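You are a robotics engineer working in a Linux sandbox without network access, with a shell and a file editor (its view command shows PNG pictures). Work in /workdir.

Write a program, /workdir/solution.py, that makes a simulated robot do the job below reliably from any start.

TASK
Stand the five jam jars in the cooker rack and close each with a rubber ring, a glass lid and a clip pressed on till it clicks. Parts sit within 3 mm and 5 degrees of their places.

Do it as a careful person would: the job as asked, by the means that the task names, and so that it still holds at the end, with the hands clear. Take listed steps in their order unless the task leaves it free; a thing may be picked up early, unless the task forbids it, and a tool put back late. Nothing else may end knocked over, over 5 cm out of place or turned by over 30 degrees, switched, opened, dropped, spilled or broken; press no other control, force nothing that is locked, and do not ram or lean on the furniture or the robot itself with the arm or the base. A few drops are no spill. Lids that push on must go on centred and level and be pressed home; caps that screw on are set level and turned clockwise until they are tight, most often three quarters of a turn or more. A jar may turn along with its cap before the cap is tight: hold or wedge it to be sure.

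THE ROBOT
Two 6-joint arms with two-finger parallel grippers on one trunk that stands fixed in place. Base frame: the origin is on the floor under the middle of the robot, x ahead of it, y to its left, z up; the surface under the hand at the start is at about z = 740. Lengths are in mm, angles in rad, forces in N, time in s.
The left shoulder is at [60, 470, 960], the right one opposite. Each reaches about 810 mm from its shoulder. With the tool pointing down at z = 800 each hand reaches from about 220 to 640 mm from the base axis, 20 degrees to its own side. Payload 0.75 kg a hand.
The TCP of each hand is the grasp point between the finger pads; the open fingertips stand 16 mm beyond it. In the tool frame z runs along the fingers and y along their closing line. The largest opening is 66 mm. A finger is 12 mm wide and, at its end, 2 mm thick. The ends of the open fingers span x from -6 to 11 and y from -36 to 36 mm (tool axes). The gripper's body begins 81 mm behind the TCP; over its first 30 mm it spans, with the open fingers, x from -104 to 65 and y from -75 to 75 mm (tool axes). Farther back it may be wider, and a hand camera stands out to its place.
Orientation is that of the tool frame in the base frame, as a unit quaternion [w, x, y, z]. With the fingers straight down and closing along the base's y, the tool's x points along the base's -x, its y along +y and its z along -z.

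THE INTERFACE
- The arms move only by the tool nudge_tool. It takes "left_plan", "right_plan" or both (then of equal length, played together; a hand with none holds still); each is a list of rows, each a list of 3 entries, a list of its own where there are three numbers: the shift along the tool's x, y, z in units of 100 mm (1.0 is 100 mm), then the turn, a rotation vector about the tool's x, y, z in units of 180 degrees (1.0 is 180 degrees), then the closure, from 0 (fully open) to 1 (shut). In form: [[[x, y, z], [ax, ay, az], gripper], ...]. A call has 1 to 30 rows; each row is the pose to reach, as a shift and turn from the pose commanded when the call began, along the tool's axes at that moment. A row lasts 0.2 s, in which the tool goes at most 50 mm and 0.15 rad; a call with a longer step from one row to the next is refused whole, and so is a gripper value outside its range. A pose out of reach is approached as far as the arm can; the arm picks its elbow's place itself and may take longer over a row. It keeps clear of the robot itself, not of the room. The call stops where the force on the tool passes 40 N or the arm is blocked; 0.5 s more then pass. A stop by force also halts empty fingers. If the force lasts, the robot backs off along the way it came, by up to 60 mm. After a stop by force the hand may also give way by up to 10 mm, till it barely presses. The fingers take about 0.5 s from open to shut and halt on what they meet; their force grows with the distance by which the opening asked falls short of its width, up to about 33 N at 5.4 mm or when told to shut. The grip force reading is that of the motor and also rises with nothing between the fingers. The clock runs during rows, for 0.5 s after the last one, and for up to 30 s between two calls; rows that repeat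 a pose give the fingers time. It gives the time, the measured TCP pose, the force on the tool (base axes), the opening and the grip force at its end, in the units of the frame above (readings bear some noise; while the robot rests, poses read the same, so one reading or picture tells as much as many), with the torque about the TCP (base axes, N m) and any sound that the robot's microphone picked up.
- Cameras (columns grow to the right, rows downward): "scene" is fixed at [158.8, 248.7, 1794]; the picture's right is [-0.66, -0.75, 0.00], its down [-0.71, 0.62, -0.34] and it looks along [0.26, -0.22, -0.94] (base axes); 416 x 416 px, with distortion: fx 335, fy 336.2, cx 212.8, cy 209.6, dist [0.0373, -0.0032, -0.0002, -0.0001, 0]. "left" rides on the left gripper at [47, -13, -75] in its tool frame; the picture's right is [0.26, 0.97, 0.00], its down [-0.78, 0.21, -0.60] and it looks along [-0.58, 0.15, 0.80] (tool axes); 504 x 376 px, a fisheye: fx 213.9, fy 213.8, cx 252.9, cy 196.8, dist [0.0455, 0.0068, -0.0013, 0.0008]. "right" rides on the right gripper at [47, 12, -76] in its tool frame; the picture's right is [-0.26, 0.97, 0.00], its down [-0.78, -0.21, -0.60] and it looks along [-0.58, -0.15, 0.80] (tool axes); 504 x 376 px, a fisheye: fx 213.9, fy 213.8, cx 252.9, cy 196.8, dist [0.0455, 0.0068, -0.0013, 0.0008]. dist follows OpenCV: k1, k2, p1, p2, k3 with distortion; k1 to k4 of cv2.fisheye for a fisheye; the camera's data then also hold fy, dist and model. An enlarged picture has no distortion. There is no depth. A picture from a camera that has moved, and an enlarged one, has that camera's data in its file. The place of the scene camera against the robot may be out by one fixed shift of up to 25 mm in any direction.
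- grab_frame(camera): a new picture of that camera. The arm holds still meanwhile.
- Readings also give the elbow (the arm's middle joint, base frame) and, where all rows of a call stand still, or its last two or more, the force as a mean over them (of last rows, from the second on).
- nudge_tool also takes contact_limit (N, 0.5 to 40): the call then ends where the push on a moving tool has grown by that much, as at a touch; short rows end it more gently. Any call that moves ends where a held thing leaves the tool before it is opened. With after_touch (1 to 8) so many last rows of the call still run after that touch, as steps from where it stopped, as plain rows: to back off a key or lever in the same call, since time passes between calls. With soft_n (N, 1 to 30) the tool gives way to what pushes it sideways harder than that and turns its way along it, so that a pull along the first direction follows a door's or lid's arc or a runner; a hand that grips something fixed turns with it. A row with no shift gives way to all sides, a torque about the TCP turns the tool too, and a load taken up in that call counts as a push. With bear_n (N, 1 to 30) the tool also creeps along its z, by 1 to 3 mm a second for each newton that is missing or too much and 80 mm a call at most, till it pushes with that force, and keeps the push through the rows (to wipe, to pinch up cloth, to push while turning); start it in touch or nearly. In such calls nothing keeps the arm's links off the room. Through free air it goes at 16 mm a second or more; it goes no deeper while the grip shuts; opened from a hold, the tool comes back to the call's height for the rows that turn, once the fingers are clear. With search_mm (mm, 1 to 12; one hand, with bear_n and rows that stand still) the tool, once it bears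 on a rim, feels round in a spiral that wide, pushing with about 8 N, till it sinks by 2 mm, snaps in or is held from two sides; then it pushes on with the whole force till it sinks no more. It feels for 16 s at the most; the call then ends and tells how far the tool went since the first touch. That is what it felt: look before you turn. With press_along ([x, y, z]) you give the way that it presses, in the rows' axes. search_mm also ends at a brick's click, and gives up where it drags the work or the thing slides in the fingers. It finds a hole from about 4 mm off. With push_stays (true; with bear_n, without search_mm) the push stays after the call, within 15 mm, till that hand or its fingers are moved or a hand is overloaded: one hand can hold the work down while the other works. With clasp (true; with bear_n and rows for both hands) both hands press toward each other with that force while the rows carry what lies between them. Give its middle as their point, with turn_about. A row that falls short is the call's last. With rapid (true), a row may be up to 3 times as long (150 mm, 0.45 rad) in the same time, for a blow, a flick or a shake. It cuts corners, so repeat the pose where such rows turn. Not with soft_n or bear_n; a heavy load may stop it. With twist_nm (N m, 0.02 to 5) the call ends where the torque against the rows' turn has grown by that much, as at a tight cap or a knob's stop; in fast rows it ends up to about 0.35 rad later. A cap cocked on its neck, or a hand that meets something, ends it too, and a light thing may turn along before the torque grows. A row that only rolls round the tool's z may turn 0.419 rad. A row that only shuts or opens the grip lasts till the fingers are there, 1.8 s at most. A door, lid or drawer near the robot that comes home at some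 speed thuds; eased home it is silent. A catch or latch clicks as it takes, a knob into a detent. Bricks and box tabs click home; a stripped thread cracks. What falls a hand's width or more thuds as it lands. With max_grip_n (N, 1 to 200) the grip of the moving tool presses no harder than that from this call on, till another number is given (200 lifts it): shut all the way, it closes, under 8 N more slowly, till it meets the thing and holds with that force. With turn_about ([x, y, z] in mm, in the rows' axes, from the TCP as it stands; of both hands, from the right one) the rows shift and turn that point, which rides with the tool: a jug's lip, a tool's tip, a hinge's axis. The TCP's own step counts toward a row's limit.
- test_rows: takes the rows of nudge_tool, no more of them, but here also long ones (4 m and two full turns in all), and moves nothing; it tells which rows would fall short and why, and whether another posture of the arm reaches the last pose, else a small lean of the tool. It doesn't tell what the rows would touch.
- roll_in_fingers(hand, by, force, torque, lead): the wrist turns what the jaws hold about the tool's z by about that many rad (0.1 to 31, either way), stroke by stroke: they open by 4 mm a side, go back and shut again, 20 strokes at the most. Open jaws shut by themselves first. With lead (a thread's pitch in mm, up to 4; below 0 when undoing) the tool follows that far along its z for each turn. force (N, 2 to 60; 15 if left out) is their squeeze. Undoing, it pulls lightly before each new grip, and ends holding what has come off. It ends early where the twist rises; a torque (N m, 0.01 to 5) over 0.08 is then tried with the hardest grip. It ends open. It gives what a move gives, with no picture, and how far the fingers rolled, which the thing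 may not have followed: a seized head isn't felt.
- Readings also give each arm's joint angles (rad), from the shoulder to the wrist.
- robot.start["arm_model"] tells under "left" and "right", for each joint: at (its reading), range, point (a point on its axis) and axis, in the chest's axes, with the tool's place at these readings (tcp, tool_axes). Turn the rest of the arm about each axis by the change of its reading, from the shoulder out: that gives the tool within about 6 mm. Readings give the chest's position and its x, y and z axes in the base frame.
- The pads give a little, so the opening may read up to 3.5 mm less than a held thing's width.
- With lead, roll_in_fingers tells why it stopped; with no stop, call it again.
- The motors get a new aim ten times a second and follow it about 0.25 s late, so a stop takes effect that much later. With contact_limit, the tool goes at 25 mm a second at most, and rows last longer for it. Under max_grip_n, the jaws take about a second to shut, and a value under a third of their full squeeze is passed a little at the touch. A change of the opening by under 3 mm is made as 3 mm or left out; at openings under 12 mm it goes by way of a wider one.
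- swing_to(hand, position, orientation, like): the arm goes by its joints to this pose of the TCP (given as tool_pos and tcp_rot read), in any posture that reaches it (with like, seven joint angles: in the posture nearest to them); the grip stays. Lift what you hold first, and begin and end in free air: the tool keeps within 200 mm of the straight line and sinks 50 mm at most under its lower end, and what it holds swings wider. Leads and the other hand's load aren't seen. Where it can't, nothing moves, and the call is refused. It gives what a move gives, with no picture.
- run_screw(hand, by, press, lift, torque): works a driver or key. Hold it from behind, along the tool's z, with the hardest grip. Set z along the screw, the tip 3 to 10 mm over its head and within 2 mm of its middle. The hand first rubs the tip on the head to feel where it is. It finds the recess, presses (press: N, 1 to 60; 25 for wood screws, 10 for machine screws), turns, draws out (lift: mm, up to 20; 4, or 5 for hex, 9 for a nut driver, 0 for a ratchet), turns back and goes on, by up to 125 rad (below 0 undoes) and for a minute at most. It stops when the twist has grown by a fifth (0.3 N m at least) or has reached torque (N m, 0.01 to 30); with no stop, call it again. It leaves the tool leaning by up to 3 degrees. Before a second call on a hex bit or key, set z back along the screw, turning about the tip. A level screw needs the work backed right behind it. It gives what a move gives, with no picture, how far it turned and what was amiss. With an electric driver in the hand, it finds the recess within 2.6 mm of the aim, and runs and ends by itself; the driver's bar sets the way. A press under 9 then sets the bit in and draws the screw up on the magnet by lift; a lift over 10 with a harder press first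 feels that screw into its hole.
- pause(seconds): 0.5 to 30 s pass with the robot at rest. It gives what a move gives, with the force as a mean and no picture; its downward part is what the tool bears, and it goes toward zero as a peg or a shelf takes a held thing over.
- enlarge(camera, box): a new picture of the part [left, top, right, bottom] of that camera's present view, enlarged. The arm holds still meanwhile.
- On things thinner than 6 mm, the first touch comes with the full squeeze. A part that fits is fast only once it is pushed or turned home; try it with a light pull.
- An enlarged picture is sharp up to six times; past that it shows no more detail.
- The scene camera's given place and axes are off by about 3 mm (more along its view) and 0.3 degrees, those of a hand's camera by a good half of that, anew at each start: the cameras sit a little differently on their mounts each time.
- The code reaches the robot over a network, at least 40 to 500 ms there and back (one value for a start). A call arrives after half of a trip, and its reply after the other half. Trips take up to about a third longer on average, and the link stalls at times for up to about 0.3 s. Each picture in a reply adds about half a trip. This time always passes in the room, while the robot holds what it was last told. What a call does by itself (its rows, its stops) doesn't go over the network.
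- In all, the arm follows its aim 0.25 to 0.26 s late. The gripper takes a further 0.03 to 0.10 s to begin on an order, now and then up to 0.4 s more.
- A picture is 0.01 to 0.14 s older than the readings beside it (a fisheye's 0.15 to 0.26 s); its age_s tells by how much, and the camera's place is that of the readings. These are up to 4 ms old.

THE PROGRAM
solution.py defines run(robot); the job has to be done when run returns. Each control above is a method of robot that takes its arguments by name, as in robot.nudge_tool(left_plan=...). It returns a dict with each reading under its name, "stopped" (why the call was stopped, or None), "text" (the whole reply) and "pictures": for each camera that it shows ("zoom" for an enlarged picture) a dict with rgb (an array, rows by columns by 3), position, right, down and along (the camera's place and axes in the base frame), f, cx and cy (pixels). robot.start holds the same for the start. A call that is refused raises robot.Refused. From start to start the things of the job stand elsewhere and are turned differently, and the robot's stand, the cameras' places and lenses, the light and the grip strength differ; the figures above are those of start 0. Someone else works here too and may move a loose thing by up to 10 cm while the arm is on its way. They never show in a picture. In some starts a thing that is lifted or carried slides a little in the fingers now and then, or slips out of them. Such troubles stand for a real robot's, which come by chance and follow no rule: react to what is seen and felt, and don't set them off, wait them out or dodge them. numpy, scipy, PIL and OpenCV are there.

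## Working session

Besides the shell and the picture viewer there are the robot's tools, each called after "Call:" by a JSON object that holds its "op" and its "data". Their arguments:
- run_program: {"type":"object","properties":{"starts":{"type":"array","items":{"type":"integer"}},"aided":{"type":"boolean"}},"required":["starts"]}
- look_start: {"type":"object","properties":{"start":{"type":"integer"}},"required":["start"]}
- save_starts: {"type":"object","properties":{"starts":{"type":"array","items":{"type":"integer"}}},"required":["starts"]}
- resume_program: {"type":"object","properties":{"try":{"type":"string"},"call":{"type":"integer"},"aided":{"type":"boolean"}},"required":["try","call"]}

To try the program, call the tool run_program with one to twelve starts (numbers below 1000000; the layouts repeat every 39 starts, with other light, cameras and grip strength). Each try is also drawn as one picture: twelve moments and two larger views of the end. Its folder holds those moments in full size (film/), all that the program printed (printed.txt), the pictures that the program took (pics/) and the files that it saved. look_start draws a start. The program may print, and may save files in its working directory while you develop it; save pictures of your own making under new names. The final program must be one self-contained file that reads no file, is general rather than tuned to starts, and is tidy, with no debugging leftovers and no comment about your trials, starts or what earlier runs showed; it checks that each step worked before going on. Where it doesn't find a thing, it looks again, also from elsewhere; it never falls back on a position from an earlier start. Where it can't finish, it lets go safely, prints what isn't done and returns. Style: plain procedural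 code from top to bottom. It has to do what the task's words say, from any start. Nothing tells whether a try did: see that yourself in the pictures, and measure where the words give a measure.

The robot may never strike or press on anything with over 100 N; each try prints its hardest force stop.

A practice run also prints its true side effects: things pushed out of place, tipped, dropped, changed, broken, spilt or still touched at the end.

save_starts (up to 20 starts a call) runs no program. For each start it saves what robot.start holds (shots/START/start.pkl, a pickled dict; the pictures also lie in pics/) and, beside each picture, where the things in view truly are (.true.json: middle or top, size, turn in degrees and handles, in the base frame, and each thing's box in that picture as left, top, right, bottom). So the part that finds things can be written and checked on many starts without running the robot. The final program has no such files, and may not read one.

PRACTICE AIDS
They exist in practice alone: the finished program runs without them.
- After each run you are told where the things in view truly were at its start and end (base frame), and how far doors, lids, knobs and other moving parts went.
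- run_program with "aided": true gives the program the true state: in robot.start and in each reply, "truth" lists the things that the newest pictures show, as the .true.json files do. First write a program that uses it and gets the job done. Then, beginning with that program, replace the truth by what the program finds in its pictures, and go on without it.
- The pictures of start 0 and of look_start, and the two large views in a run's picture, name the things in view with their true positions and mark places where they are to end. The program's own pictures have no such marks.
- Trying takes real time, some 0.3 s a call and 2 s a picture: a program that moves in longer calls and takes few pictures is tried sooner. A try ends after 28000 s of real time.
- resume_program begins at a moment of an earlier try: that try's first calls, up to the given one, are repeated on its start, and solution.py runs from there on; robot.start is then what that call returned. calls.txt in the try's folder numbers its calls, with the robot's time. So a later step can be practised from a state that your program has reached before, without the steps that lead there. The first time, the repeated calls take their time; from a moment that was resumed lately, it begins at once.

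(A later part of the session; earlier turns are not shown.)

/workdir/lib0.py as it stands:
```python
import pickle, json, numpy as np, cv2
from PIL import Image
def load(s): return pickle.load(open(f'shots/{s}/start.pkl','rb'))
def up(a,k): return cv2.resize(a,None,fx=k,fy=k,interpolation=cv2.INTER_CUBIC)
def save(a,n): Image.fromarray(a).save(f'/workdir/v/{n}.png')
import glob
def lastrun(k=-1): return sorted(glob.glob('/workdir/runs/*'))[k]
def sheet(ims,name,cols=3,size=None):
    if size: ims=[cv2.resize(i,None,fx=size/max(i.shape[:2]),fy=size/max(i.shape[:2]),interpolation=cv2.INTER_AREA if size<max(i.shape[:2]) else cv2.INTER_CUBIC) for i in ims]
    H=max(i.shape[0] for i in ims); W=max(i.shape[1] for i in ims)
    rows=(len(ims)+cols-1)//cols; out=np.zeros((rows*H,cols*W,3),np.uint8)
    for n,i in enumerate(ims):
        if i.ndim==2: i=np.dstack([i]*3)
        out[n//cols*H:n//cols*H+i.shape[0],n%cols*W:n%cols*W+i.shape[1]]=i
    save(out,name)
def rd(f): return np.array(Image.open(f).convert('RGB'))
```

```bash
cd /workdir && cat src/e_plan.py
```

```text
# ---------------------------------------------------------------- choosing a hand, a hold and a way

YAWS = np.radians(np.arange(0, 360, 15))
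SUMS = (np.arange(24)[:, None] + np.arange(24)) % 24
LEANS = ((8, 0.3), (20, 0.0), (32, 0.2), (43, 0.6), (53, 1.5))
FINGERTIP = np.array([[-1.35, 0, 16], [9, 0, 16]])
HOVER = 45.0
RELAY_COST = 3.0
GRAZING = 30.0
ASTRIDE = np.array([7.0, 0, 0]), rot_y(-np.pi / 2)
TIPPED = {kind: [(height * UP, rot_y(side * angle)) for side in (-1, 1)] for kind, height, angle in (("lid", 42, 2.0), ("clip", 14, 0.9))}
TAB_HOLD = 26.4
RING_DROP = 6.0
ONE_TURN = np.where(YAWS == 0, 0, np.inf)
FAILED_GRIPS = []


def lowest_tip(pose):
    return placed(pose, FINGERTIP)[:, 2].min()


def tips_at(point, axes):
    """The tool pose with these axes whose fingertips stand on both sides of a point and reach down to its height."""
    place = point - axes @ [3.85 - 4.1 * np.clip(axes[2, 0] / 0.48, -1, 1), 0, 16]
    return place + (point[2] - lowest_tip((place, axes))) * UP, axes


def new_hold(pose, gap, widths, cost, pinch=None, sweep=0):
    """A tool pose in a part's frame, the opening before and on the part, the cost by turn about the part, and any point pinched."""
    return dict(pose=pose, gap=gap, widths=widths, cost=cost + 0 * YAWS, pinch=pinch, sweep=sweep)


def by_the_tab(azimuth, lean, cost, sweep=0):
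    """A hold on the edges of a ring's tab, at its root, where it is widest.

    With a sweep, the closing fingers turn the ring that far round its stand, for a tab that points out of the arm's reach.
    """
    axes = aim(azimuth, np.radians(lean))
    depth = min(2.7 if lean else 2, 9.7 - 10.35 * np.sin(np.radians(lean))) if azimuth else 1
    corner, higher = finger_points(0)[[0, 4] if azimuth else [2, 6]] @ axes.T
    clear_of_rim = max(0, (corner[0] - higher[0]) / (higher[2] - corner[2]) * (depth + 2), (lean - 20) / 25)
    pose = composed((0 * UP, rot_z(np.radians(sweep))), (np.array([TAB_HOLD + clear_of_rim, 0, -depth]) - corner, axes))
    return new_hold(pose, 32 + 0.67 * abs(sweep), (8, 15.5), cost + ONE_TURN, sweep=sweep)


def pinches(point, wall, widths, cost):
    """Holds on a wall that runs this way through a point; they serve to move a part, not to fit it."""
    return [new_hold(tips_at(point, aim(azimuth, np.radians(lean))), 17, widths, cost + extra, point)
            for azimuth in (wall, wall + np.pi) for lean, extra in LEANS + ((48, 1.0), (60, 2.0), (67, 2.5))]


def holds_of(kind):
    """Glass is taken across from any side. A ring stays round only when held by its tab. A clip is fitted by its legs."""
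    if kind == "ring":
        holds = [by_the_tab(np.pi, lean, cost) for lean, cost in LEANS + ((0, 2.0),)] + [by_the_tab(0.0, lean, 2.0 + 5 * cost) for lean, cost in LEANS[:3]]
        holds += [by_the_tab(np.pi, lean, cost, side * sweep) for lean, sweep, cost in ((43, 15, 1.8), (43, 25, 2.4), (53, 28, 3.2)) for side in (-1, 1)]
        return holds + pinches(np.array([24.6, 0, -2]), np.pi / 2, (0.5, 10), np.where(np.cos(YAWS) < 0.8, 2.0, np.inf))
    if kind == "clip":
        axes = aim(0.0, np.radians(-40))
        holds = [new_hold((np.array([-6.0, 0, 6]) - axes @ FINGERTIP.mean(0), axes), 66, (58, 64), ONE_TURN)]
        for a, b in ((CLIP_LINE[k], CLIP_LINE[k + 1]) for k in (2, 4, 5, 6, 8)):
            holds += pinches(at_height((a + b) / 2, 7), heading(b - a), (0.5, 4), 0.3 + ONE_TURN)
        return holds
    return [new_hold(tips_at((48 if kind == "jar" else 2) * UP, aim(0.0, np.radians(lean))), 66, (52, 58), cost) for lean, cost in LEANS]


HOLDS = {kind: holds_of(kind) for kind in KINDS}


def tool_for(frames, hold):
    """The tool's pose on a part in this frame, or in each of many; on a part that leans, a pinch stays upright and goes deeper."""
    if hold["pinch"] is not None:
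        axes, deeper = rot_z(heading(frames[1][..., 0])), np.minimum(10 * apart(frames[1][..., 2], 0 * UP), 3)
        frames = frames[0] + (frames[1] - axes) @ hold["pinch"] - deeper[..., None] * UP, axes
    return composed(frames, hold["pose"])


def reach_cost(hand, poses):
    """How awkward it is for the arm to come down to each pose; infinite where it cannot."""
    q = joints_to_reach(hand, poses, rounds=2)
    margin = joint_margin(hand, q)
    for higher in (raised(poses, HOVER), overhead(hand, poses)) if margin.max() > 0 else ():
        there = joints_to_reach(hand, higher, q, rounds=2)
        margin = np.where((joint_margin(hand, there) > 0) & (abs(there - q)[[3, 5]].max(0) < 0.9), margin, -1)
    return np.where(margin > 0, 4.4 * np.exp(-margin / 0.08) + 0.3 * q[3] ** 2 + 0.03 * q[5] ** 2, np.inf)


def strain(holds, frames, cylinders):
    """Costs by hand, hold and frame of having the tool at a part that lies in each of these frames.

    Grazing something is a last resort, and a grip that has failed more than once gives way to others.
    """
    poses = [tool_for(frames, hold) for hold in holds]
    room = np.array([clearance(pose, hand_points(hold["gap"]), cylinders) - 2 for pose, hold in zip(poses, holds)])
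    poses = tuple(np.concatenate(part) for part in zip(*poses))
    reach = np.array([reach_cost(hand, poses).reshape(room.shape) for hand in SIDE])
    failures = sum(np.exp(-((poses[0] - place) ** 2).sum(1) / 225 - ((poses[1] - axes) ** 2).sum((1, 2)) / 0.36) for place, axes in FAILED_GRIPS)
    reach += 5 * np.maximum(failures - np.ones(room.size), 0).reshape(room.shape)
    if any(hold["gap"] < 66 for hold in holds):
        reach += 2.0 * (clearance(raised(poses, HOVER), finger_points(66), cylinders).reshape(room.shape) < 3)
    return reach + np.select([room > 0, room > -5], [4 * np.exp(-abs(room) / 5), GRAZING - 3 * room], np.inf)


def hover_over(pose):
    """The lowest of a few heights over a pose at which the fingers can be wide open."""
    heights = HOVER + np.arange(0, 80, 15)
    room = clearance((pose[0] + np.outer(heights, UP), pose[1]), finger_points(66), obstacles())
    return heights[np.argmax(np.r_[room[:-1], np.inf] > 3)]


def turned_round(pose, turns=YAWS):
    axes = pose[1] @ rot_z(turns)
    return pose[0] + 0 * axes[..., 0], axes


def seat_of(kind, stack):
    """The frames, by yaw, that a part may have on a stack."""
    return composed(turned_round((at_height(stack["place"], SEAT[kind]), np.eye(3))), ASTRIDE if kind == "clip" else LEVEL)


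def tab_cost(angle):
    """The cost of a clip whose legs stand square to this angle from a ring's tab."""
    gap = np.degrees(np.arcsin(abs(np.cos(angle))))
    return np.where(gap < 32, np.inf, 0.5 * (gap < 48))


def seat_costs(kind, stack, holds):
    """Costs by hand, hold, the hold's turn about the part, and yaw of putting a part on a stack."""
    cylinders, fitting = obstacles(stack["place"]), [hold for hold in holds if hold["pinch"] is None]
    costs = np.full((2, len(holds), 24, 24), np.inf)
    costs[:, :len(fitting)] = strain(fitting, seat_of(kind, stack), cylinders)[..., SUMS]
    if kind == "clip":
        costs += tab_cost(YAWS - stack["tab"])
    if kind == "ring":
        for_clip = strain(HOLDS["clip"][:1], seat_of("clip", stack), cylinders)[:, 0, SUMS] + tab_cost(YAWS)[:, None]
        for_clip = np.minimum(for_clip.min(1), 8).sum(0)
        costs += for_clip - for_clip.min()
    return costs


def pick_costs(part, cylinders):
    """Costs by hand, hold and turn of taking a part.

    Round a stand or a jar's neck a ring can be swept but not pinched; flat on the ground it leaves no room for reaching under it.
    """
    holds, pose = HOLDS[part["kind"]], part["pose"]
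    necks = MAP["stands"] + [stack["place"] for stack in STACKS if stack["done"] in (1, 2)]
    snug = part["kind"] == "ring" and any(apart(pose[0], neck) < 8 for neck in necks)
    barred = [(hold["pinch"] is not None if snug else hold["sweep"]) or (is_grounded(pose) and lowest_tip(hold["pose"]) < -2.5) for hold in holds]
    frames = turned_round(raised(pose, np.clip(ground_under(pose[0]) - pose[0][2], 0, 5)))
    return strain(holds, frames, cylinders) + [hold["cost"] + (np.inf if no else 0) for hold, no in zip(holds, barred)]


def free_spots():
    """Places on the bare table near the robot, well clear of everything."""
    spots, cylinders = CELLS[::4, ::4][MAP["room"][::4, ::4] > 44], np.vstack([obstacles(), (*RACK["centre"][:2], PLATE_RADIUS, PLATE)])
    spots = spots[((apart(spots[:, None], cylinders) - cylinders[:, 2]).min(1) > 46) & (spots[:, 0] < 620) & (abs(spots[:, 1]) < 540)]
    chosen = []
    for place in sorted(spots, key=lambda place: abs(place[1]) + 0.5 * abs(place[0] - 330)):
        if all(apart(place, other) > 25 + 2 * len(chosen) for other in chosen):
            chosen.append(place)
    return chosen


def variation(tries, shape):
    """Extra costs that differ from try to try, so that a move that keeps failing gives way to others."""
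    return np.random.default_rng(tries).uniform(0, max(0, tries - 3), shape)


def cheapest(parts, picks, ends, tries=0):
    """The cheapest move of one of the parts to one of the ends, each given as (costs, frames, stack)."""
    totals = np.array(picks)[:, None] + np.array([costs.min(-1) for costs, _, _ in ends])
    totals += variation(tries, (len(parts), 1) + totals.shape[2:4] + (1,))
    p, e, h, f, o = np.unravel_index(totals.argmin(), totals.shape)
    (costs, frames, stack), kind = ends[e], parts[p]["kind"]
    y = costs[h, f, o].argmin()
    return dict(cost=totals.min(), part=parts[p], kind=kind, hand=list(SIDE)[h], hold=HOLDS[kind][f], turn=YAWS[o],
                stack=stack, end=(frames[0][y], frames[1][y]))


def plan_move(parts, stack, directly=True):
    """The next move that brings one of the parts to a stack: directly, or to a place from where that goes well.

    Such a place is a free spot on the table or, for a ring, another open jar.
    """
    kind = parts[0]["kind"]
    holds = HOLDS[kind]
    picks = [pick_costs(part, obstacles(middle_of(part))) for part in parts]
    seat = seat_costs(kind, stack, holds)
    ends = [(seat if directly else seat + np.inf, seat_of(kind, stack), stack)]
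    onward = (seat.min(-1) + [hold["cost"] for hold in holds])[..., None]
    if max(onward.min(), np.min(picks)) < np.inf and cheapest(parts, picks, ends)["cost"] > RELAY_COST + np.min(picks) + onward.min():
        relays = []
        for place in free_spots():
            lying, dropped = (turned_round((place + height * UP, np.eye(3))) for height in (0, RING_DROP))
            there = strain(holds, lying, obstacles())[..., SUMS]
            relays.append((strain(holds, dropped, obstacles())[..., SUMS], there, dropped, None) if kind == "ring" else (there, there, lying, None))
        for jar in STACKS if kind == "ring" else ():
            if jar["done"] == 1 and jar is not stack and not parts_at(jar):
                there = seat_costs(kind, jar, holds)
                relays.append((there, there, seat_of(kind, jar), jar))
        for putting, taking, frames, jar in relays:
            worth = np.minimum((taking + onward).min((0, 1, 2)), onward.min() + 12)
            ends.append((putting + worth + RELAY_COST, frames, jar))
    move = cheapest(parts, picks, ends, stack["tries"])
    return move if move["cost"] < np.inf else None


def upset_holds(kind, upset):
    """Holds on a part that lies the wrong way: glass is taken across, a clip by the edges of its arch or a leg, whichever is up."""
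    azimuths, gap, widths = np.radians([-30, 0, 30, 150, 180, 210]), 66, (42, 62)
    points = placed(upset, [57 * UP, 30 * UP, 13 * UP]) - 9 * UP if kind == "jar" else [2 * UP]
    if kind == "clip":
        azimuths, gap, widths = np.radians([60, 90, 120, 240, 270, 300]), 32, (0.5, 22)
        points = placed(upset, [[12.5, 0, 7], [-18, 29.4, 7], [-18, -29.4, 7]]) - 7 * UP
        points = points[points[:, 2] > points[:, 2].max() - 2]
    return [new_hold(composed(inverted(upset), tips_at(point, aim(azimuth, lean))), gap, widths, 2 * abs(np.sin(2 * azimuth)))
            for point in points for azimuth in azimuths for lean in np.radians(np.arange(-50, 61, 10))]


def plan_righting(part, tries):
    """The move that rights a part on a free spot: a jar is stood up; a clip or a lid is tipped past its edge and let go.

    A jar that the arm cannot stand up at once is laid there, turned so that it can.
    """
    kind = part["kind"]
    turns = {"jar": np.array([0, -0.25, 0.25, -0.5, 0.5]), "lid": YAWS, "clip": YAWS[:1]}[kind]
    upset = max(UPSETS.get(kind, [LEVEL]), key=lambda upset: upset[1][2] @ part["pose"][1][2])
    holds, ends = upset_holds(kind, upset), []
    picks = strain(holds, turned_round(part["pose"], turns), obstacles(middle_of(part))) + 4 * abs(turns) * (kind == "jar")
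    picks += [hold["cost"][:1] for hold in holds] + variation(tries, picks.shape[:2] + (1,))
    easiest = np.argsort(picks.min((0, 2)))[:66]
    holds, picks = [holds[k] for k in easiest], picks[:, easiest]
    for place in free_spots():
        for righted in [composed(tipped, upset) for tipped in TIPPED[kind]] if kind in TIPPED else [LEVEL]:
            frames = composed(turned_round((place, np.eye(3))), righted)
            ends.append((strain(holds, frames, obstacles()), frames))
        if kind == "jar":
            frames = composed(turned_round((place, np.eye(3))), upset)
            costs = strain(holds, frames, obstacles())
            ends.append((costs + (costs + ends[-1][0].min(2, keepdims=True)).min((0, 1)) + RELAY_COST, frames))
    totals = np.array([picks[..., None] + costs[:, :, None] for costs, _ in ends])
    if not np.isfinite(totals).any():
        return None
    e, h, f, o, y = np.unravel_index(totals.argmin(), totals.shape)
    return dict(cost=totals.min(), part=part, kind=kind, hand=list(SIDE)[h], hold=holds[f], turn=turns[o], stack=None,
                end=turned_round((ends[e][1][0][y], ends[e][1][1][y]), -turns[o]))


def in_the_racks_lee(part):
    """Whether a part will be much harder to take once the rack is full."""
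    empty, full = (np.array(rack_cylinders([count] * len(STACKS))) for count in (0, len(KINDS)))
    return pick_costs(part, full).min() > pick_costs(part, empty).min() + RELAY_COST
```

```bash
cd /workdir && cat src/f_job.py
```

```text
# ---------------------------------------------------------------- taking and putting

UNDER = {"jar": "socket", "ring": "jar", "lid": "ring", "clip": "lid"}
ENTRY = {"jar": 19, "ring": 20, "lid": 8, "clip": 29}
STIFFNESS = np.array([330, 330, 330, 100, 140, 40])
PADS = FINGERTIP.mean(0) - 4 * UP, np.eye(3)
SLIDES = [np.array([x, 0, z, 0, pitch, 0]) for x in (0, -4, 4) for z in (0, 5) for pitch in (0, -0.25, 0.25)]
TAB_TAPER = 0.4
TAB_GAP = 12.6 + TAB_TAPER * (27.1 - TAB_HOLD)


def angle_between(a, b):
    return np.linalg.norm(turn_vector(a[1] @ b[1].T))


def in_hand(view, move, held):
    """A held part's pose in the tool frame as the picture shows it, or None; it may have slid or swung between the pads.

    The fingers hide most of a ring, but their opening tells where on its tapered tab they are; it levels itself on the jar.
    """
    kind, hand = move["kind"], move["hand"]
    if kind == "ring":
        held = composed(held, (np.array([(ARM[hand]["gap"] - move["grip"]) / TAB_TAPER, 0, 0]), np.eye(3)))
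        move["grip"] = ARM[hand]["gap"]
    tool, between, fits = tool_of(view, hand), composed(inverted(PADS), held), []
    points, along = solid_outline(kind, placed(inverted(composed(tool, held)), view["place"]))
    outline, pads = (placed(between, points), along @ between[1].T), composed(tool, PADS)
    for slide in SLIDES[:1] if kind == "ring" else SLIDES:
        spread = [2, 1.5, 0.5, 0.02, 0.02, 0.04] if kind == "ring" else [2.5, 2, 2.5, 0.02, 0.12 if fits else 0.03, 0.04]
        pose, quality = fit_outline(view, outline, moved(pads, slide), spread)
        fits.append((quality - 0.008 * np.linalg.norm(pose[0] - pads[0]) - 0.1 * angle_between(pose, pads) - 0.04 * bool(fits), pose))
    score, pose = max(fits, key=lambda fit: fit[0])
    note(view, "held" if pose is fits[0][1] else "HELD WIDE", kind, composed(pose, between), score, composed(tool, held))  #dev
    if score < 0.3:
        return held if kind == "ring" else None
    return composed(inverted(tool), composed(pose, between))


def is_gripping(move):
    low, high = move["hold"]["widths"]
    return low < ARM[move["hand"]]["gap"] < high


def rise(robot, hand, height):
    return true_pose(hand)[0][2] > OVERHEAD - 30 or follow(robot, hand, [raised(true_pose(hand), height)], 8)


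def ease_off(robot, hand):
    """Take the command back to where the hand is, so that it no longer bears on anything."""
    arm = ARM[hand]
    rest = tool_at(hand, arm["q"] + lag_for(hand, arm["q"], 0))
    send(robot, hand, [blend(arm["sent"], rest, part) for part in (0.35, 0.7, 1, 1)])


def let_go(robot, move):
    """Open the fingers, lift them clear and open them all the way."""
    hand = move["hand"]
    set_gap(robot, hand, move["hold"]["gap"])
    ARM[hand]["load"] = np.zeros((0, 3))
    rise(robot, hand, hover_over(true_pose(hand)))
    if move["hold"]["gap"] < 66:
        set_gap(robot, hand, 66)


def shut_on(robot, move, goal):
    """Shut the fingers at a pose. A squeeze on a ring's rim would shoot the light board away, so there they feel first."""
    hand = move["hand"]
    if apart(true_pose(hand)[0], goal[0]) > 2.5:
        follow(robot, hand, [goal], 4, touching=True)
    if ARM[hand]["force"][2] > 15:
        ease_off(robot, hand)
    if is_on_the_board(move["part"]):
        set_gap(robot, hand, 0, max_grip_n=4)
        say("gentle", ARM[hand]["gap"])  #dev
        if ARM[hand]["gap"] > 17:
            return
    set_gap(robot, hand, 0, max_grip_n=200)


def take(robot, move):
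    """Shut the fingers on a part; gives its pose in the tool frame, or None with the hand open and clear."""
    hand, kind, part, hold = move["hand"], move["kind"], move["part"], move["hold"]
    planned = tool_for(turned_round(part["pose"], move["turn"]), hold)
    if not (make_way_for(robot, hand) and travel(robot, hand, raised(planned, hover_over(planned)), joints_to_reach(hand, planned))):
        return None
    forget(part)
    pose = sight(robot, hand, kind, part["pose"])
    if pose is None:
        return None
    part.update(pose=pose, quality=2.0, seated=move["stack"] is not None and kind != "clip" and is_seated(kind, pose, move["end"]))
    PARTS.append(part)
    goal = tool_for(turned_round(pose, move["turn"]), hold)
    if part["seated"] or apart(goal[0], planned[0]) > 10 or angle_between(goal, planned) > 0.25:
        return None
    if hold["gap"] < 66:
        set_gap(robot, hand, hold["gap"])
    entry = np.clip(pose[0][2] + min(HEIGHT[kind], FLANGE) + 3 - lowest_tip(goal), 7, 22)
    if lower(robot, hand, goal, entry, FINGERTIP.mean(0)) or (hold["pinch"] is not None and np.linalg.norm(true_pose(hand)[0] - goal[0]) < 9):
        shut_on(robot, move, goal)
        farther_out = (placed(true_pose(hand), PADS[0]) - placed(goal, PADS[0])) @ pose[1][:, 0]
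        move["grip"] = ARM[hand]["gap"] if is_grounded(pose) else TAB_GAP - TAB_TAPER * farther_out
        forget(part)
        say("grip", kind, ARM[hand]["gap"], "miss", true_pose(hand)[0] - goal[0], "F", ARM[hand]["force"], move["grip"])  #dev
        under_flange = kind == "ring" and hold["pinch"] is None and pose[0][2] > SEAT["ring"] - 5 and true_pose(hand)[0][2] < goal[0][2] - 2.7
        if is_gripping(move) and not under_flange:
            return composed(inverted(true_pose(hand)), pose)
    say("NOT GRIPPED", true_pose(hand)[0] - goal[0], "F", ARM[hand]["force"])  #dev
    FAILED_GRIPS.append(goal)
    let_go(robot, move)
    return None


def has_snapped():
    return any("snap" in sound or "click" in sound for sound in HEARD)


def press(robot, hand, point):
    """Push straight down through a point of the tool, harder and harder till something snaps; then ease off."""
    arm = ARM[hand]
    heights = composed(tool_at(hand, arm["q"][:, None] + 1e-4 * np.eye(6, 7), arm["faults"]), (point, np.eye(3)))[0][:, 2]
    torques = (heights[6] - heights[:6]) / 0.1
    start = joints_for(hand, arm["sent"], arm["q"])
    p0 = true_pose(hand)  #dev
    for force in range(6, 48, 4):
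        if has_snapped() or send(robot, hand, [tool_at(hand, start + force * torques / STIFFNESS)] * 3)["stopped"]:
            break
        if has_snapped() or force > 40: say("press", force, "F", arm["force"], "moved", placed(true_pose(hand), point) - placed(p0, point), np.degrees(angle_between(p0, true_pose(hand))), HEARD)  #dev
    ease_off(robot, hand)
    return has_snapped()


def come_over(robot, move, goal, height):
    """Carry the held part to this height over a pose of the tool; False if it is no longer in the fingers as it was taken."""
    hand = move["hand"]
    return is_gripping(move) and travel(robot, hand, raised(goal, height), joints_to_reach(hand, goal)) and is_gripping(move)


def fit_on(robot, move, held):
    """Bring a held part down on its stack, and press a clip home; gives the part's pose there, or None.

    Where it will not go on, or the part that it needs does not show under it, that part is in doubt.
    """
    hand, kind, stack, end = move["hand"], move["kind"], move["stack"], move["end"]
    below = at_height(stack["place"], SEAT[UNDER[kind]]), np.eye(3)
    unproven = kind != "jar" and UNDER[kind] not in stack["reopened"]
    for _ in range(3):
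        if not come_over(robot, move, composed(end, inverted(held)), ENTRY[kind] + 27):
            return None
        points = placed(composed(true_pose(hand), held), outline_of(kind)[0])
        view = look(robot, hand, np.vstack([points, placed(below, outline_of(UNDER[kind])[0])]), 20)
        held, before = in_hand(view, move, held), held
        seen, quality = fit_outline(view, outline_of(UNDER[kind]), below, [4, 4, 1.5 * (kind in ("lid", "clip")), 0, 0, 0])
        note(view, "under", UNDER[kind], seen, quality, below)  #dev
        if quality < 0.3 or unproven and (rubber_share(view, seen) < 0.2 if kind == "lid" else kind == "clip" and not has_colour(view, "lid", seen)):
            say("GONE")  #dev
            break
        if held is None:
            return None
        if angle_between(held, before) > 0.1:
            costs = seat_costs(kind, stack, [dict(move["hold"], pose=inverted(held))])[list(SIDE).index(hand), 0, 0]
            if costs.min() == np.inf:
                return None
            end = tuple(part[costs.argmin()] for part in seat_of(kind, stack))
            continue
        there = end[0] + seen[0] - below[0], end[1]
        goal = raised(composed(there, inverted(held)), 1.5 if kind == "ring" else -1.0)
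        point = placed(held, [-15, 0, 7] if kind == "clip" else 0 * UP)
        HEARD.clear()
        down = lower(robot, hand, goal, ENTRY[kind], point)
        say("down", down, "miss", placed(true_pose(hand), point) - placed(goal, point), "F", ARM[hand]["force"], ARM[hand]["gap"])  #dev
        if down and (kind != "clip" or press(robot, hand, point)):
            return there
        move["part"]["misfits"] += 1
        rise(robot, hand, 32)
    if unproven:
        reopen(stack, seated=False)
    return None


def set_down(robot, move, goal):
    """Lower a held part to where it can rest; one that has slid down or hangs in a pinch gets there earlier."""
    hand = move["hand"]
    if not travel(robot, hand, raised(goal, HOVER), joints_to_reach(hand, goal)):
        return False
    lower(robot, hand, goal, 12, FINGERTIP.mean(0))
    return ARM[hand]["gap"] > 0.4 and (move["hold"]["pinch"] is not None or true_pose(hand)[0][2] < goal[0][2] + 20)


def clip_in_place(robot, hand, end):
    """Whether a picture shows a clip astride the lid as planned."""
    view = look(robot, hand, placed(end, outline_of("clip")[0]), 35)
    pose, quality = fit_part(view, "clip", end, [3, 3, 3, 0.1, 0.1, 0.1])
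    note(view, "left", "clip", pose, quality, end)  #dev
    return quality > 0.65 and np.linalg.norm(pose[0] - end[0]) < 6


def is_seated(kind, pose, end):
    return abs(pose[0][2] - end[0][2]) < 2.5 and apart(pose[0], end[0]) < (6 if kind == "jar" else 3.5) and pose[1][2, 2] > np.cos(0.07)


def carry_out(robot, move):
    """Make one move and look at the result; False if it did not work. A part that will not go on is put back."""
    hand, kind, part, stack = move["hand"], move["kind"], move["part"], move["stack"]
    TAG[0] = kind  #dev
    say("MOVE", kind, hand, round(np.degrees(np.arcsin(-move["hold"]["pose"][1][2, 0]))), round(move["hold"]["gap"]), move["cost"], move["part"]["pose"][0], "->", move["end"][0], "seat" if stack else "relay")  #dev
    held = take(robot, move)
    if held is None:
        return False
    taken_at, end = true_pose(hand), None
    ARM[hand]["load"] = placed(held, circle(0 * UP, 34, 8))
    rise(robot, hand, 32)
    if stack:
        end = fit_on(robot, move, held)
    elif is_gripping(move) and set_down(robot, move, tool_for(turned_round(move["end"], move["turn"]), move["hold"])):
        end = move["end"]
    worked = end is not None
    if not worked: say("PUT FAILED", ARM[hand]["gap"])  #dev
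    if not worked and ARM[hand]["gap"] > 0.4 and set_down(robot, move, taken_at):
        end = part["pose"]
    let_go(robot, move)
    if end is None:
        return False
    snapped = worked and kind == "clip" and stack is not None
    if snapped:
        pose = end if clip_in_place(robot, hand, end) else None
    else:
        pose = sight(robot, hand, kind, end)
    if pose is not None:
        seated = snapped or (worked and kind != "clip" and is_seated(kind, pose, end))
        if worked:
            part["misfits"] = part["misfits"] + (not seated) if stack else 0
        remember(kind, pose, 2.0, seated, part["misfits"])
    return worked and pose is not None


# ---------------------------------------------------------------- the job

MOST_TRIES = 9


def get_bearings(robot):
    """Find the rack and learn on it how both arms and their fingers differ from their readings."""
    park(robot, "right")
    park(robot, "left")
    first = find_rack(robot)
    if first is None:
        return False
    for hand in sorted(SIDE, key=lambda hand: hand != first):
        calibrated = calibrate(robot, hand)
        park(robot, hand)
        say("calibrated", hand, len(ARM[hand]["located"]))  #dev
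        if not calibrated:
            return False
        ARM[hand]["balance"] = white_balance(ARM[hand]["views"])
        measure_fingers(robot, hand)
    find_handles(ARM["left"]["views"] + ARM["right"]["views"])
    STACKS[:] = [dict(place=place, done=0, tab=0.0, tries=0, reopened=[]) for place in on_rack(SOCKETS)]
    return True


def search(robot, kinds, near):
    """Go over the table from new vantages, the nearest first, for as long as a part of these kinds is missing."""
    for shift, swivel in ((80, 0.5), (0, 0.0), (-60, -0.5)):
        survey(robot, sorted(patches(shift), key=lambda centre: apart(centre, near) // 200), swivel, kinds)


def map_table(robot):
    """Look over the whole table, and note afresh where the card, the board and the rings on it are."""
    TAG[0] = "survey"  #dev
    MAP["bare"][:] = False
    PARTS[:] = [part for part in PARTS if not is_on_the_board(part)]
    survey(robot, patches())
    map_large_things()
    drop_false_parts()
    say("missing", [missing(kind) for kind in KINDS], RACK)  #dev
    search(robot, KINDS, RACK["centre"])
    map_large_things()


def look_into_rack(robot, kind):
    """See whether the rack has shifted, and whether a missing part is on a stack or between them; glass shows only from close by."""
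    view = look_over(robot, RACK["centre"])
    if view is None:
        return
    follow_rack(view)
    if kind == "ring" and missing(kind) > 0:
        note_stray_ring(robot, view, RACK["centre"])
    for stack in STACKS:
        if kind != "clip" and missing(kind) > 0 and stack["done"] == KINDS.index(kind) and not parts_at(stack):
            seat = at_height(stack["place"], SEAT[kind]), np.eye(3)
            pose = locate(view, kind, seat)
            if pose is not None and pose[0][2] > SEAT[kind] - 4 and not is_upset(kind, pose):
                remember(kind, pose, 1.0, is_seated(kind, pose, seat))
    for swivel in (0.0, 0.9, -0.9) if kind in ("lid", "clip") else ():
        view = look_over(robot, RACK["centre"], swivel, distance=230) if missing(kind) > 0 else None
        for _, near in spot(vivid(view), kind, RACK["centre"], PLATE_RADIUS) if view else ():
            pose = sight(robot, view["hand"], kind, near) if missing(kind) > 0 and not is_known(view, kind, near) else None
            if pose is not None:
                remember(kind, pose, 1.0)


def look_again(robot, kind, places):
    """After a move has failed: look at these places and the rack, and then farther afield for a part that is lost."""
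    TAG[0] = "again"  #dev
    places = [at_height(place, TABLE) for place in places]
    survey(robot, places[:1] + [place for place in places if apart(place, places[0]) > 100], 0.0, [kind])
    look_into_rack(robot, kind)
    search(robot, [kind], places[-1])


def seek_afresh(robot, kind, parts, place):
    for part in parts:
        forget(part)
    look_again(robot, kind, [part["pose"][0] for part in parts] or [place])


def attempt(robot, move):
    if not carry_out(robot, move):
        look_again(robot, move["kind"], [move["part"]["pose"][0], true_pose(move["hand"])[0]])


def is_wrong_way_up(part):
    """A lid on its back looks much as it should, but will not go on."""
    return part["misfits"] >= 3 if part["kind"] == "lid" else is_upset(part["kind"], part["pose"])


def next_move(parts, stack, directly=True):
    """A move that rights one of the parts or, if there is none or it keeps failing, one that brings a part toward a stack."""
    upright = [part for part in parts if not is_wrong_way_up(part)]
    move = plan_move(upright, stack, directly) if upright else None
    if move is not None and stack["tries"] > 3:
        return move
    return next(filter(None, (plan_righting(part, stack["tries"]) for part in parts if is_wrong_way_up(part))), move)


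def count_seated(stack):
    """Enter in a stack the next part, if it was seen to sit there."""
    kind = KINDS[stack["done"]]
    for part in parts_at(stack):
        if part["seated"] and part["kind"] == kind:
            forget(part)
            stack.update(done=stack["done"] + 1, tries=0, place=at_height(part["pose"][0], PLATE) if kind != "clip" else stack["place"])
            if kind == "ring":
                stack["tab"] = heading(part["pose"][1][:, 0])
            return True
    return False


def loose(kind, stack=None):
    """The parts of a kind that are on a stack or, with no stack given, low in the rack."""
    if stack:
        return [part for part in PARTS if part["kind"] == kind and np.linalg.norm(part["pose"][0] - at_height(stack["place"], SEAT[kind])) < 20]
    return [part for part in PARTS if part["kind"] == kind and is_sunk(part["pose"][0]) and not part["seated"]]


def move_out(robot, kind, stack, source=None, limit=GRAZING):
    """Lay aside the loose parts of a kind, if that costs less than the limit; False if one stays."""
    for _ in range(3):
        move = next_move(loose(kind, source), stack, directly=False)
        if move is not None and move["cost"] < limit:
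            attempt(robot, move)
    return not loose(kind, source)


def hindrance(stack, part):
    """How much stands between the hand and a part once this stack is gone, and how far off the stack is."""
    others = np.array([row for row in obstacles(middle_of(part)) if apart(row, stack["place"]) > 10])
    return min(pick_costs(part, others).min(), GRAZING) + apart(stack["place"], middle_of(part)) / 20


def take_down(robot, stack):
    """Lay the parts of a stack aside, from the top; False if one of them stays."""
    count_seated(stack)
    for kind in KINDS[stack["done"] - 1::-1]:
        reopen(stack, seated=True)
        if not move_out(robot, kind, stack, stack):
            return False
    return True


def dig_out(robot, kind):
    """Get a part out from between the stacks by taking them down, one after another, till it can be reached."""
    barred = []
    while sunk := loose(kind):
        standing = [k for k, stack in enumerate(STACKS) if 0 < stack["done"] < len(KINDS) and len(stack["reopened"]) < 9 and k not in barred
                    and all(part["seated"] or is_sunk(part["pose"][0]) for part in parts_at(stack))]
        if not standing:
            move_out(robot, kind, STACKS[0], limit=np.inf)
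            return
        k = min(standing, key=lambda k: hindrance(STACKS[k], sunk[0]))
        say("DIG", kind, sunk[0]["pose"][0], STACKS[k])  #dev
        if not take_down(robot, STACKS[k]):
            count_seated(STACKS[k])
            barred.append(k)
            continue
        barred.clear()
        if sunk[0]["pose"][1][2, 2] < 0.9:
            seek_afresh(robot, kind, sunk, RACK["centre"])
        move_out(robot, kind, STACKS[k])


def work_on(robot, stack):
    """Take one step toward the next part of a stack; one that lies astray in the rack is used first."""
    if count_seated(stack):
        return
    kind = KINDS[stack["done"]]
    stack["tries"] += 1
    if board_has_moved():
        say("BOARD MOVED")  #dev
        return map_table(robot)
    parts = [part for part in parts_at(stack) if part["kind"] == kind] or [part for part in PARTS if part["kind"] == kind]
    strays = [part for part in parts if not part["seated"] and apart(part["pose"][0], RACK["centre"]) < PLATE_RADIUS + 10]
    move = next_move(strays, stack)
    if loose(kind) and stack["tries"] < 5 and (move is None or move["cost"] > GRAZING or stack["tries"] == 4):
        stack["tries"] = 4
        return dig_out(robot, kind)
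    move = move or next_move(parts, stack)
    if move is not None:
        return attempt(robot, move)
    say("NO MOVE", kind, [part["pose"][0] for part in parts])  #dev
    seek_afresh(robot, kind, parts, stack["place"])
    stack["tries"] += MOST_TRIES // 2 if any(part["kind"] == kind for part in PARTS) else MOST_TRIES


def precedence(stack):
    """All jars, then all rings, lids and clips; each time first the stack that the others would be in the way of."""
    return stack["done"], (1, -1, -1, 0)[stack["done"]] * stack["place"][1] - stack["place"][0]


def fill_rack(robot):
    """Clear the rack's surroundings, then build the stacks; one that was given up gets a second round at the end."""
    for part in PARTS[:]:
        move = plan_move([part], STACKS[0], directly=False) if in_the_racks_lee(part) else None
        if move is not None:
            attempt(robot, move)
    for _ in range(2):
        while unfinished := [stack for stack in STACKS if stack["done"] < len(KINDS) and stack["tries"] < MOST_TRIES]:
            if len({stack["done"] for stack in STACKS}) == 1 and not any(stack["tries"] for stack in STACKS): keep()  #dev
            work_on(robot, min(unfinished, key=precedence))
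        for stack in STACKS:
            stack["tries"] = 0


def run(robot):
    set_up_arms(robot)
    if get_bearings(robot):
        map_table(robot)
        keep()  #dev
        fill_rack(robot)
    else:
        print("Not done: the cooker rack could not be found and measured, so nothing was moved.")
    for hand in SIDE:
        park(robot, hand)
    for stack in STACKS:
        if stack["done"] < len(KINDS):
            print("Not done: the place near x %.0f, y %.0f lacks its %s." % (*stack["place"][:2], ", ".join(KINDS[stack["done"]:])))
```

```bash
cd /workdir && cat lm.sh show2.py; ./lm.sh 054_start218 820 1120 200
```

```text
#!/bin/bash
# lm.sh 040_start165 from to : compact log
awk -v a=$2 -v b=$3 '{n=substr($1,2)+0} n>=a && n<=b' runs/$1/out.txt | grep -vE "rack seen|  cover|under |^\[[0-9]*\] +held|TEXT" | sed -E 's/ +/ /g; s/\[ /[/g; s/DIG (.*) \{.place.: array\((.*)\), .done.: ([0-9]).*/DIG \1 stack \2 done \3/' | cut -c1-${4:-125}
import pickle,sys
from sol import *
from lib0 import *
ims=[]; C={}
for a in sys.argv[3:]:
    r,c=a.split('/'); r='runs/0'+r.replace('_','_start')
    if r not in C: C[r]=pickle.load(open(r+'/views.pkl','rb'))
    for v in C[r]:
        if int(c.split(':')[0])<=v['call']<=int(c.split(':')[-1]):
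            im=v['rgb'].copy()
            for kind,pose in v.get('fits',[]):
                for p in project(v,placed(pose,solid_outline(kind,(v["place"]-pose[0])@pose[1])[0][::3])): cv2.circle(im,tuple(np.int32(np.clip(p,-9,999).round())),1,(0,0,255),-1)
            cv2.putText(im,f"{a.split('/')[0]} {v['call']} {v['tag']}",(5,22),0,.7,(255,255,0),2); ims.append(im)
sheet(ims,'a',int(sys.argv[1]),int(sys.argv[2]))
[830] down True miss [-0.5 0.5 -0.1] F [-2.1 1.6 1.3] 12.6
[834] sight ring 1.01 [-0.6 -0.3 0.2] deg [0. 0. 0.]
[834] MOVE lid left 32 66 0.56 [360.7 -68.2 740. ] -> [555.6 166.8 810. ] seat
[839] sight lid 0.86 [0.8 -0.1 0.1] deg [0. 0. 0.]
[846] grip lid 54.8 miss [-1.2 -0.4 -1.4] F [-3.3 5.4 1.7] 54.8
[856] down True miss [0.4 -0.5 2. ] F [0.5 -0.4 2.1] 54.8
[859] sight lid 0.89 [0.1 -0.2 0.1] deg [0. 0. 0.]
[859] MOVE lid left 20 66 2.68 [448.3 -11. 740. ] -> [485.2 223.7 810. ] seat
[864] sight lid 0.93 [1.7 -0.9 0.1] deg [0. 0. 0.]
[870] grip lid 54.8 miss [2.2 -1.8 1.9] F [-1.5 2.1 1.2] 54.8
[875] STOP stopped in row 4 (left hand): the held thing left the tool; the commanded pose is now the measured one
[875] PUT FAILED 0.0
[890] sight lid 0.0 [-3. 0.9 -2.8] deg [0. 0. 0.]
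[890] sight lid 0.0 [-0.1 0.2 -2.7] deg [0. 0. 0.]
[890] sight lid 0.0 [-0.2 -1.1 -7.5] deg [-10.3 -4.5 0.1]
[1107] MOVE lid right 20 66 3.34 [454.9 -144.6 740. ] -> [330. 0. 740.] relay
[1111] sight lid 0.89 [0. 0.1 0.7] deg [0. 0. 0.]
[1118] grip lid 55.1 miss [0.3 0.7 0.1] F [-3.4 -2.9 2.2] 55.1
```

```bash
cd /workdir && OMP_NUM_THREADS=1 timeout 300 python3 show2.py 4 450 54_218/872:905 && ls runs/054_start218 && cat runs/054_start218/out.txt | awk '{n=substr($1,2)+0} n>=870 && n<=910' | cut -c1-200
```

```text
calls.txt
end_1681.pkl
film
film.png
log.pkl
out.txt
pics
printed.txt
solution.py
state_132.pkl
state_160.pkl
state_334.pkl
views.pkl
[870] grip lid 54.8 miss [ 2.2 -1.8  1.9] F [-1.5  2.1  1.2] 54.8
[875] STOP stopped in row 4 (left hand): the held thing left the tool; the commanded pose is now the measured one
[875] PUT FAILED 0.0
[890] rack seen [-0.1 -0.3  0. ] -0.15
[890]   sight lid 0.0 [-3.   0.9 -2.8] deg [0. 0. 0.]
[890]   sight lid 0.0 [-0.1  0.2 -2.7] deg [0. 0. 0.]
[890]   sight lid 0.0 [-0.2 -1.1 -7.5] deg [-10.3  -4.5   0.1]
```

View /workdir/v/a.png

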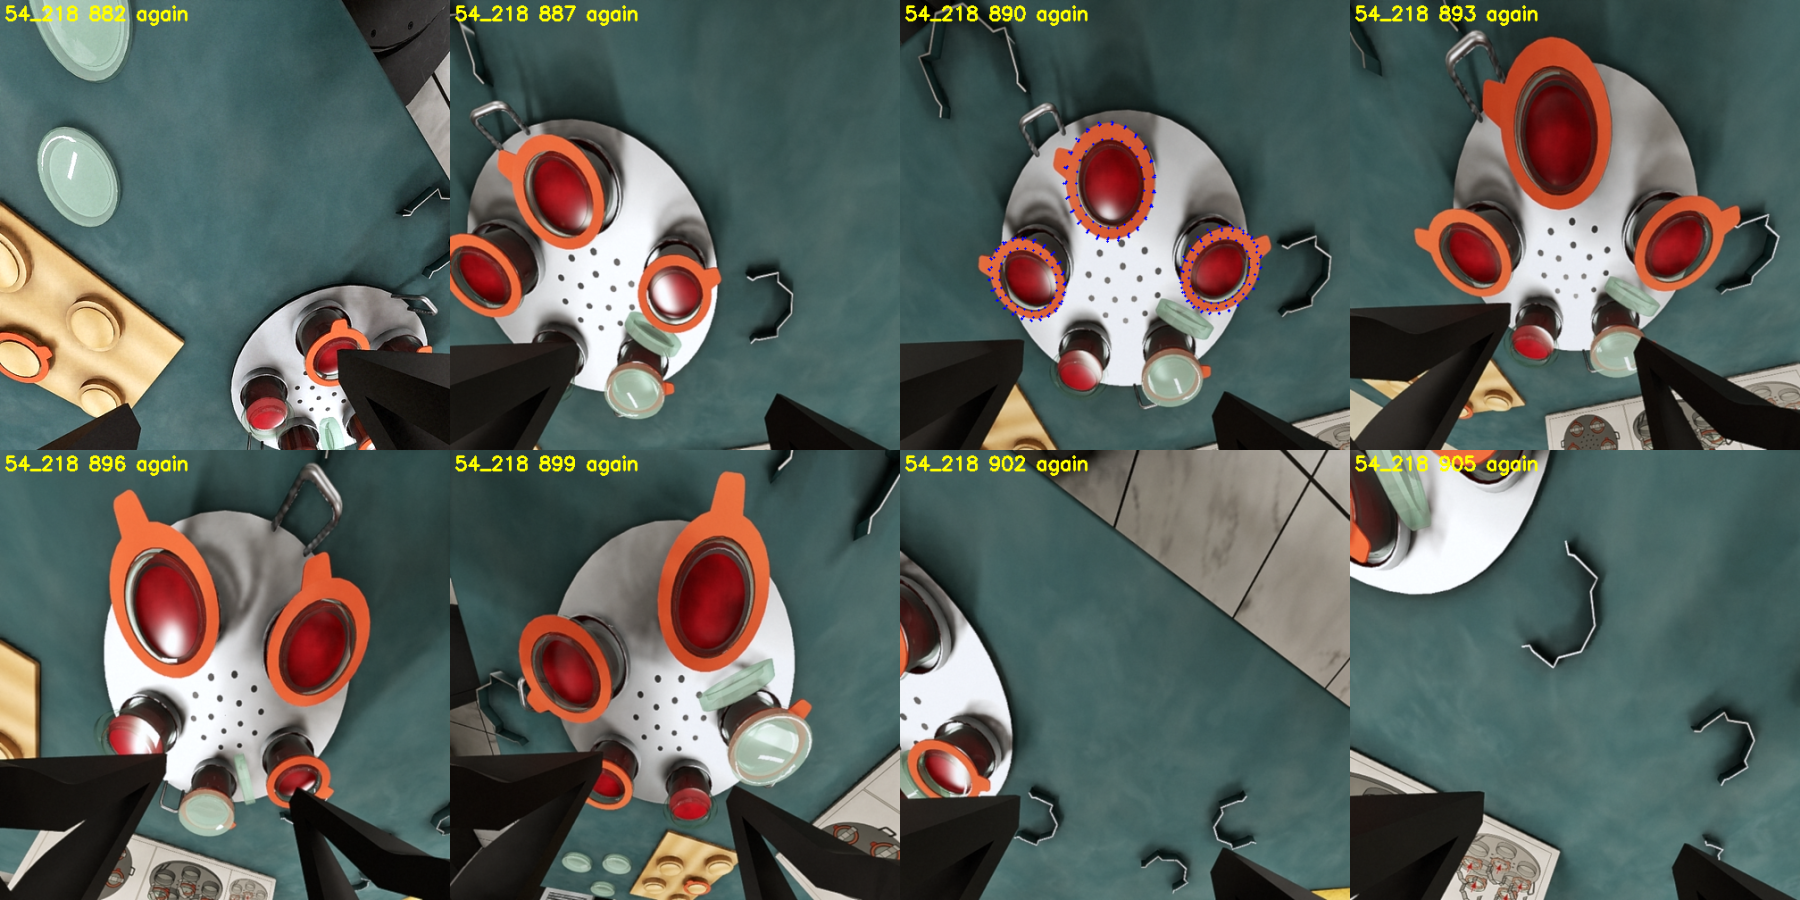

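```bash
cd /workdir && ./lm.sh 054_start218 334 760 170; OMP_NUM_THREADS=1 timeout 300 python3 show2.py 5 360 54_218/425:560
```

```text
[334] sight jar 0.87 [-0. -1.1 -0.3] deg [0. 0. 0.]
[334] kept state
[334] MOVE ring right 20 32 3.98 [543.9 -185.5 760. ] -> [434.1 87.2 808. ] seat
[341] sight ring 1.04 [-1.3 0.9 0.7] deg [0. 0. 0.]
[347] gentle 13.3
[348] grip ring 12.6 miss [0.6 -0.7 -0.3] F [-0.2 0. 2.5] 13.26
[360] down True miss [0.8 0.8 2.9] F [1.2 1.3 3.7] 12.6
[364] sight ring 1.04 [0.9 1.3 0.4] deg [0. 0. 0.]
[364] MOVE ring left 20 32 0.62 [434.6 88.6 808.4] -> [554.8 166.9 808. ] seat
[371] sight ring 1.02 [0.4 0.2 0. ] deg [0. 0. 0.]
[377] grip ring 11.1 miss [0.1 -1. 0.8] F [-0.6 -0.4 1.9] 12.59
[390] down True miss [-0.2 -0.2 1.1] F [0.9 -0.3 1.2] 11.1
[394] sight ring 1.02 [1. -0.2 0.9] deg [0. 0. 0.]
[394] MOVE ring right 20 32 3.86 [554.1 -100.5 760. ] -> [434.1 87.2 808. ] seat
[401] sight ring 1.04 [-1. -0.4 0.6] deg [0. 0. 0.]
[407] gentle 13.3
[408] grip ring 12.6 miss [-0.1 0.6 -0.6] F [-2.5 -2. 1.6] 12.99
[419] down True miss [0.4 0.3 2.5] F [-0.1 -0.6 2.8] 12.6
[423] sight ring 1.03 [0.5 0.4 0.7] deg [0. 0. 0.]
[423] MOVE ring left 20 32 0.35 [435.5 90.6 808.7] -> [485.2 223.3 808. ] seat
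[430] sight ring 1.02 [0.4 0.5 -0.5] deg [0. 0. 0.]
[436] grip ring 11.5 miss [-2.2 -1. -1.2] F [0.8 -2.7 2.3] 11.98
[447] down True miss [-0.1 -0.6 -0.9] F [1. -0.4 2. ] 11.5
[451] sight ring 1.02 [0. 0.2 0.5] deg [0. 0. 0.]
[451] MOVE ring right 32 32 2.62 [615.6 -237.4 760. ] -> [524.8 84.4 808. ] seat
[458] sight ring 1.05 [0.1 -0.2 0.2] deg [0. 0. 0.]
[466] gentle 12.6
[467] grip ring 11.8 miss [1.1 1.2 0.1] F [-2. -1.2 1.8] 13.33
[478] down True miss [-0. -0.8 -0.5] F [-3.9 -3.6 1.6] 11.8
[482] sight ring 0.99 [-1. -2.1 3.1] deg [6.3 -2.8 0. ]
[482] MOVE ring right 32 32 2.25 [523.4 82.2 811.1] -> [524.8 84.4 808. ] seat
[487] sight ring 0.99 [-0.8 -0.5 0.1] deg [6. -2.8 0. ]
[495] grip ring 11.8 miss [0.6 1.1 0.3] F [0.7 1.3 2.4] 13.41
[506] down True miss [-1.4 -0.5 -1.7] F [-5. -4.7 0.9] 11.8
[510] sight ring 1.0 [-0.7 -1.3 3. ] deg [5.7 -3.7 0. ]
[510] MOVE ring right 32 32 2.26 [523.3 82.2 811. ] -> [524.8 84.4 808. ] seat
[515] sight ring 1.0 [-0.9 -0.6 -0.1] deg [5.4 -3.7 0. ]
[522] grip ring 11.8 miss [-0.8 0.1 1. ] F [0.3 0.4 2.9] 12.87
[533] down True miss [1.5 2.1 4.8] F [1. 1. 1.8] 11.8
[537] sight ring 0.99 [1. 0.7 2.9] deg [-2.4 5.4 0. ]
[537] MOVE ring right 43 32 2.02 [525.2 84.3 810.9] -> [524.8 84.4 808. ] seat
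[542] sight ring 1.0 [-0.5 -0.6 -0.2] deg [-2.4 5.3 0. ]
[548] grip ring 11.1 miss [0.1 -0.4 -1.3] F [-3.6 -3.6 1.4] 12.8
[560] down True miss [0.1 -1.6 -2.5] F [-4.2 -4.2 2.7] 10.7
[564] sight ring 1.0 [-0. -3.6 4. ] deg [9.5 0.6 0. ]
[564] MOVE ring right 43 32 2.32 [523.7 79.5 812. ] -> [524.8 84.4 808. ] seat
[569] sight ring 1.0 [0.1 0.1 -0.1] deg [9.4 0.5 -0.1]
[578] grip ring 12.2 miss [2.3 0.7 2.1] F [-3.9 -3.6 2.1] 13.74
[589] down True miss [1.4 -0.7 1.8] F [-2.2 -1.3 3.2] 12.2
[593] sight ring 1.0 [-0.1 -2.8 3.8] deg [8.3 0.8 -0. ]
[593] MOVE ring right 43 32 3.07 [523.9 80.8 811.8] -> [524.8 84.4 808. ] seat
[598] sight ring 1.0 [0.5 0.1 -0. ] deg [8.4 0.7 -0.2]
[605] grip ring 0.0 miss [1.3 2.7 3.6] F [-3.7 -2.7 2.1] 14.28
[605] NOT GRIPPED [1.3 2.7 3.6] F [-3.7 -2.7 2.1]
[614] stray 0.97 [484.4 128.3 752.8]
[620] sight ring 1.02 [0.9 -0. -5.1] deg [0. 0. 0.]
[623] MOVE ring left 8 17 17.32 [485.2 128.3 747.7] -> [590. 400. 746.] relay
[627] sight ring 1.02 [0.2 0.4 0.7] deg [0. 0. 0.]
[633] grip ring 4.4 miss [1. 1.2 2.1] F [-2.7 2.6 6.7] 4.4
[647] sight ring 1.01 [1.4 0.6 -5.4] deg [0. 0. 0.]
[647] MOVE ring right 43 32 4.35 [637.4 -67.4 760. ] -> [524.8 84.4 808. ] seat
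[654] sight ring 1.05 [-1.5 0.3 0.5] deg [0. 0. 0.]
[662] gentle 13.3
[663] grip ring 12.2 miss [1.2 0.7 0.6] F [-1.7 -1.7 1.7] 13.51
[674] down True miss [-0.5 0. 1.3] F [0.1 0.5 2.4] 11.8
[678] sight ring 0.99 [-0.6 -1.8 3.8] deg [6.6 -4. -0.1]
[678] MOVE ring right 43 32 3.82 [521.4 82.7 811.8] -> [524.8 84.4 808. ] seat
[683] sight ring 1.0 [-0.1 0.4 0. ] deg [7.1 -4.3 -0. ]
[690] grip ring 11.1 miss [0.6 0.1 0.6] F [-1.9 -1.5 2.2] 13.11
[701] down True miss [-0.1 -0.3 0.1] F [-2.4 -1.9 1.5] 11.1
[705] sight ring 1.0 [-1.3 -3.5 4.3] deg [8.3 -1.9 -0. ]
[705] MOVE ring right 32 32 1.93 [522. 81.2 812.3] -> [408.2 172.8 808. ] seat
[710] sight ring 1.0 [0. 0. -0.2] deg [8.8 -2.2 0. ]
[717] grip ring 11.8 miss [-0.1 0.9 -0.1] F [0.5 0.6 2.1] 13.18
[729] down True miss [0.9 0.2 0.3] F [-1.4 -2.8 1.4] 11.8
[733] sight ring 1.04 [0.8 0.2 0.3] deg [0. 0. 0.]
[733] MOVE ring left 20 32 2.24 [591.4 400.6 740.6] -> [434.1 87.2 808. ] seat
[740] sight ring 1.02 [-0. -0.1 0.4] deg [0. 0. 0.]
[746] grip ring 12.2 miss [0.6 -0.1 1.2] F [-0.1 0.1 1.8] 12.2
[753] STOP stopped in row 3 (left hand): the held thing left the tool; the commanded pose is now the measured one
[753] down False miss [-0.2 1. 38.3] F [-0.9 1.2 0. ] 0.0
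[753] PUT FAILED 0.0
[759] stray 0.07 [715.8 304.6 833.1]
```

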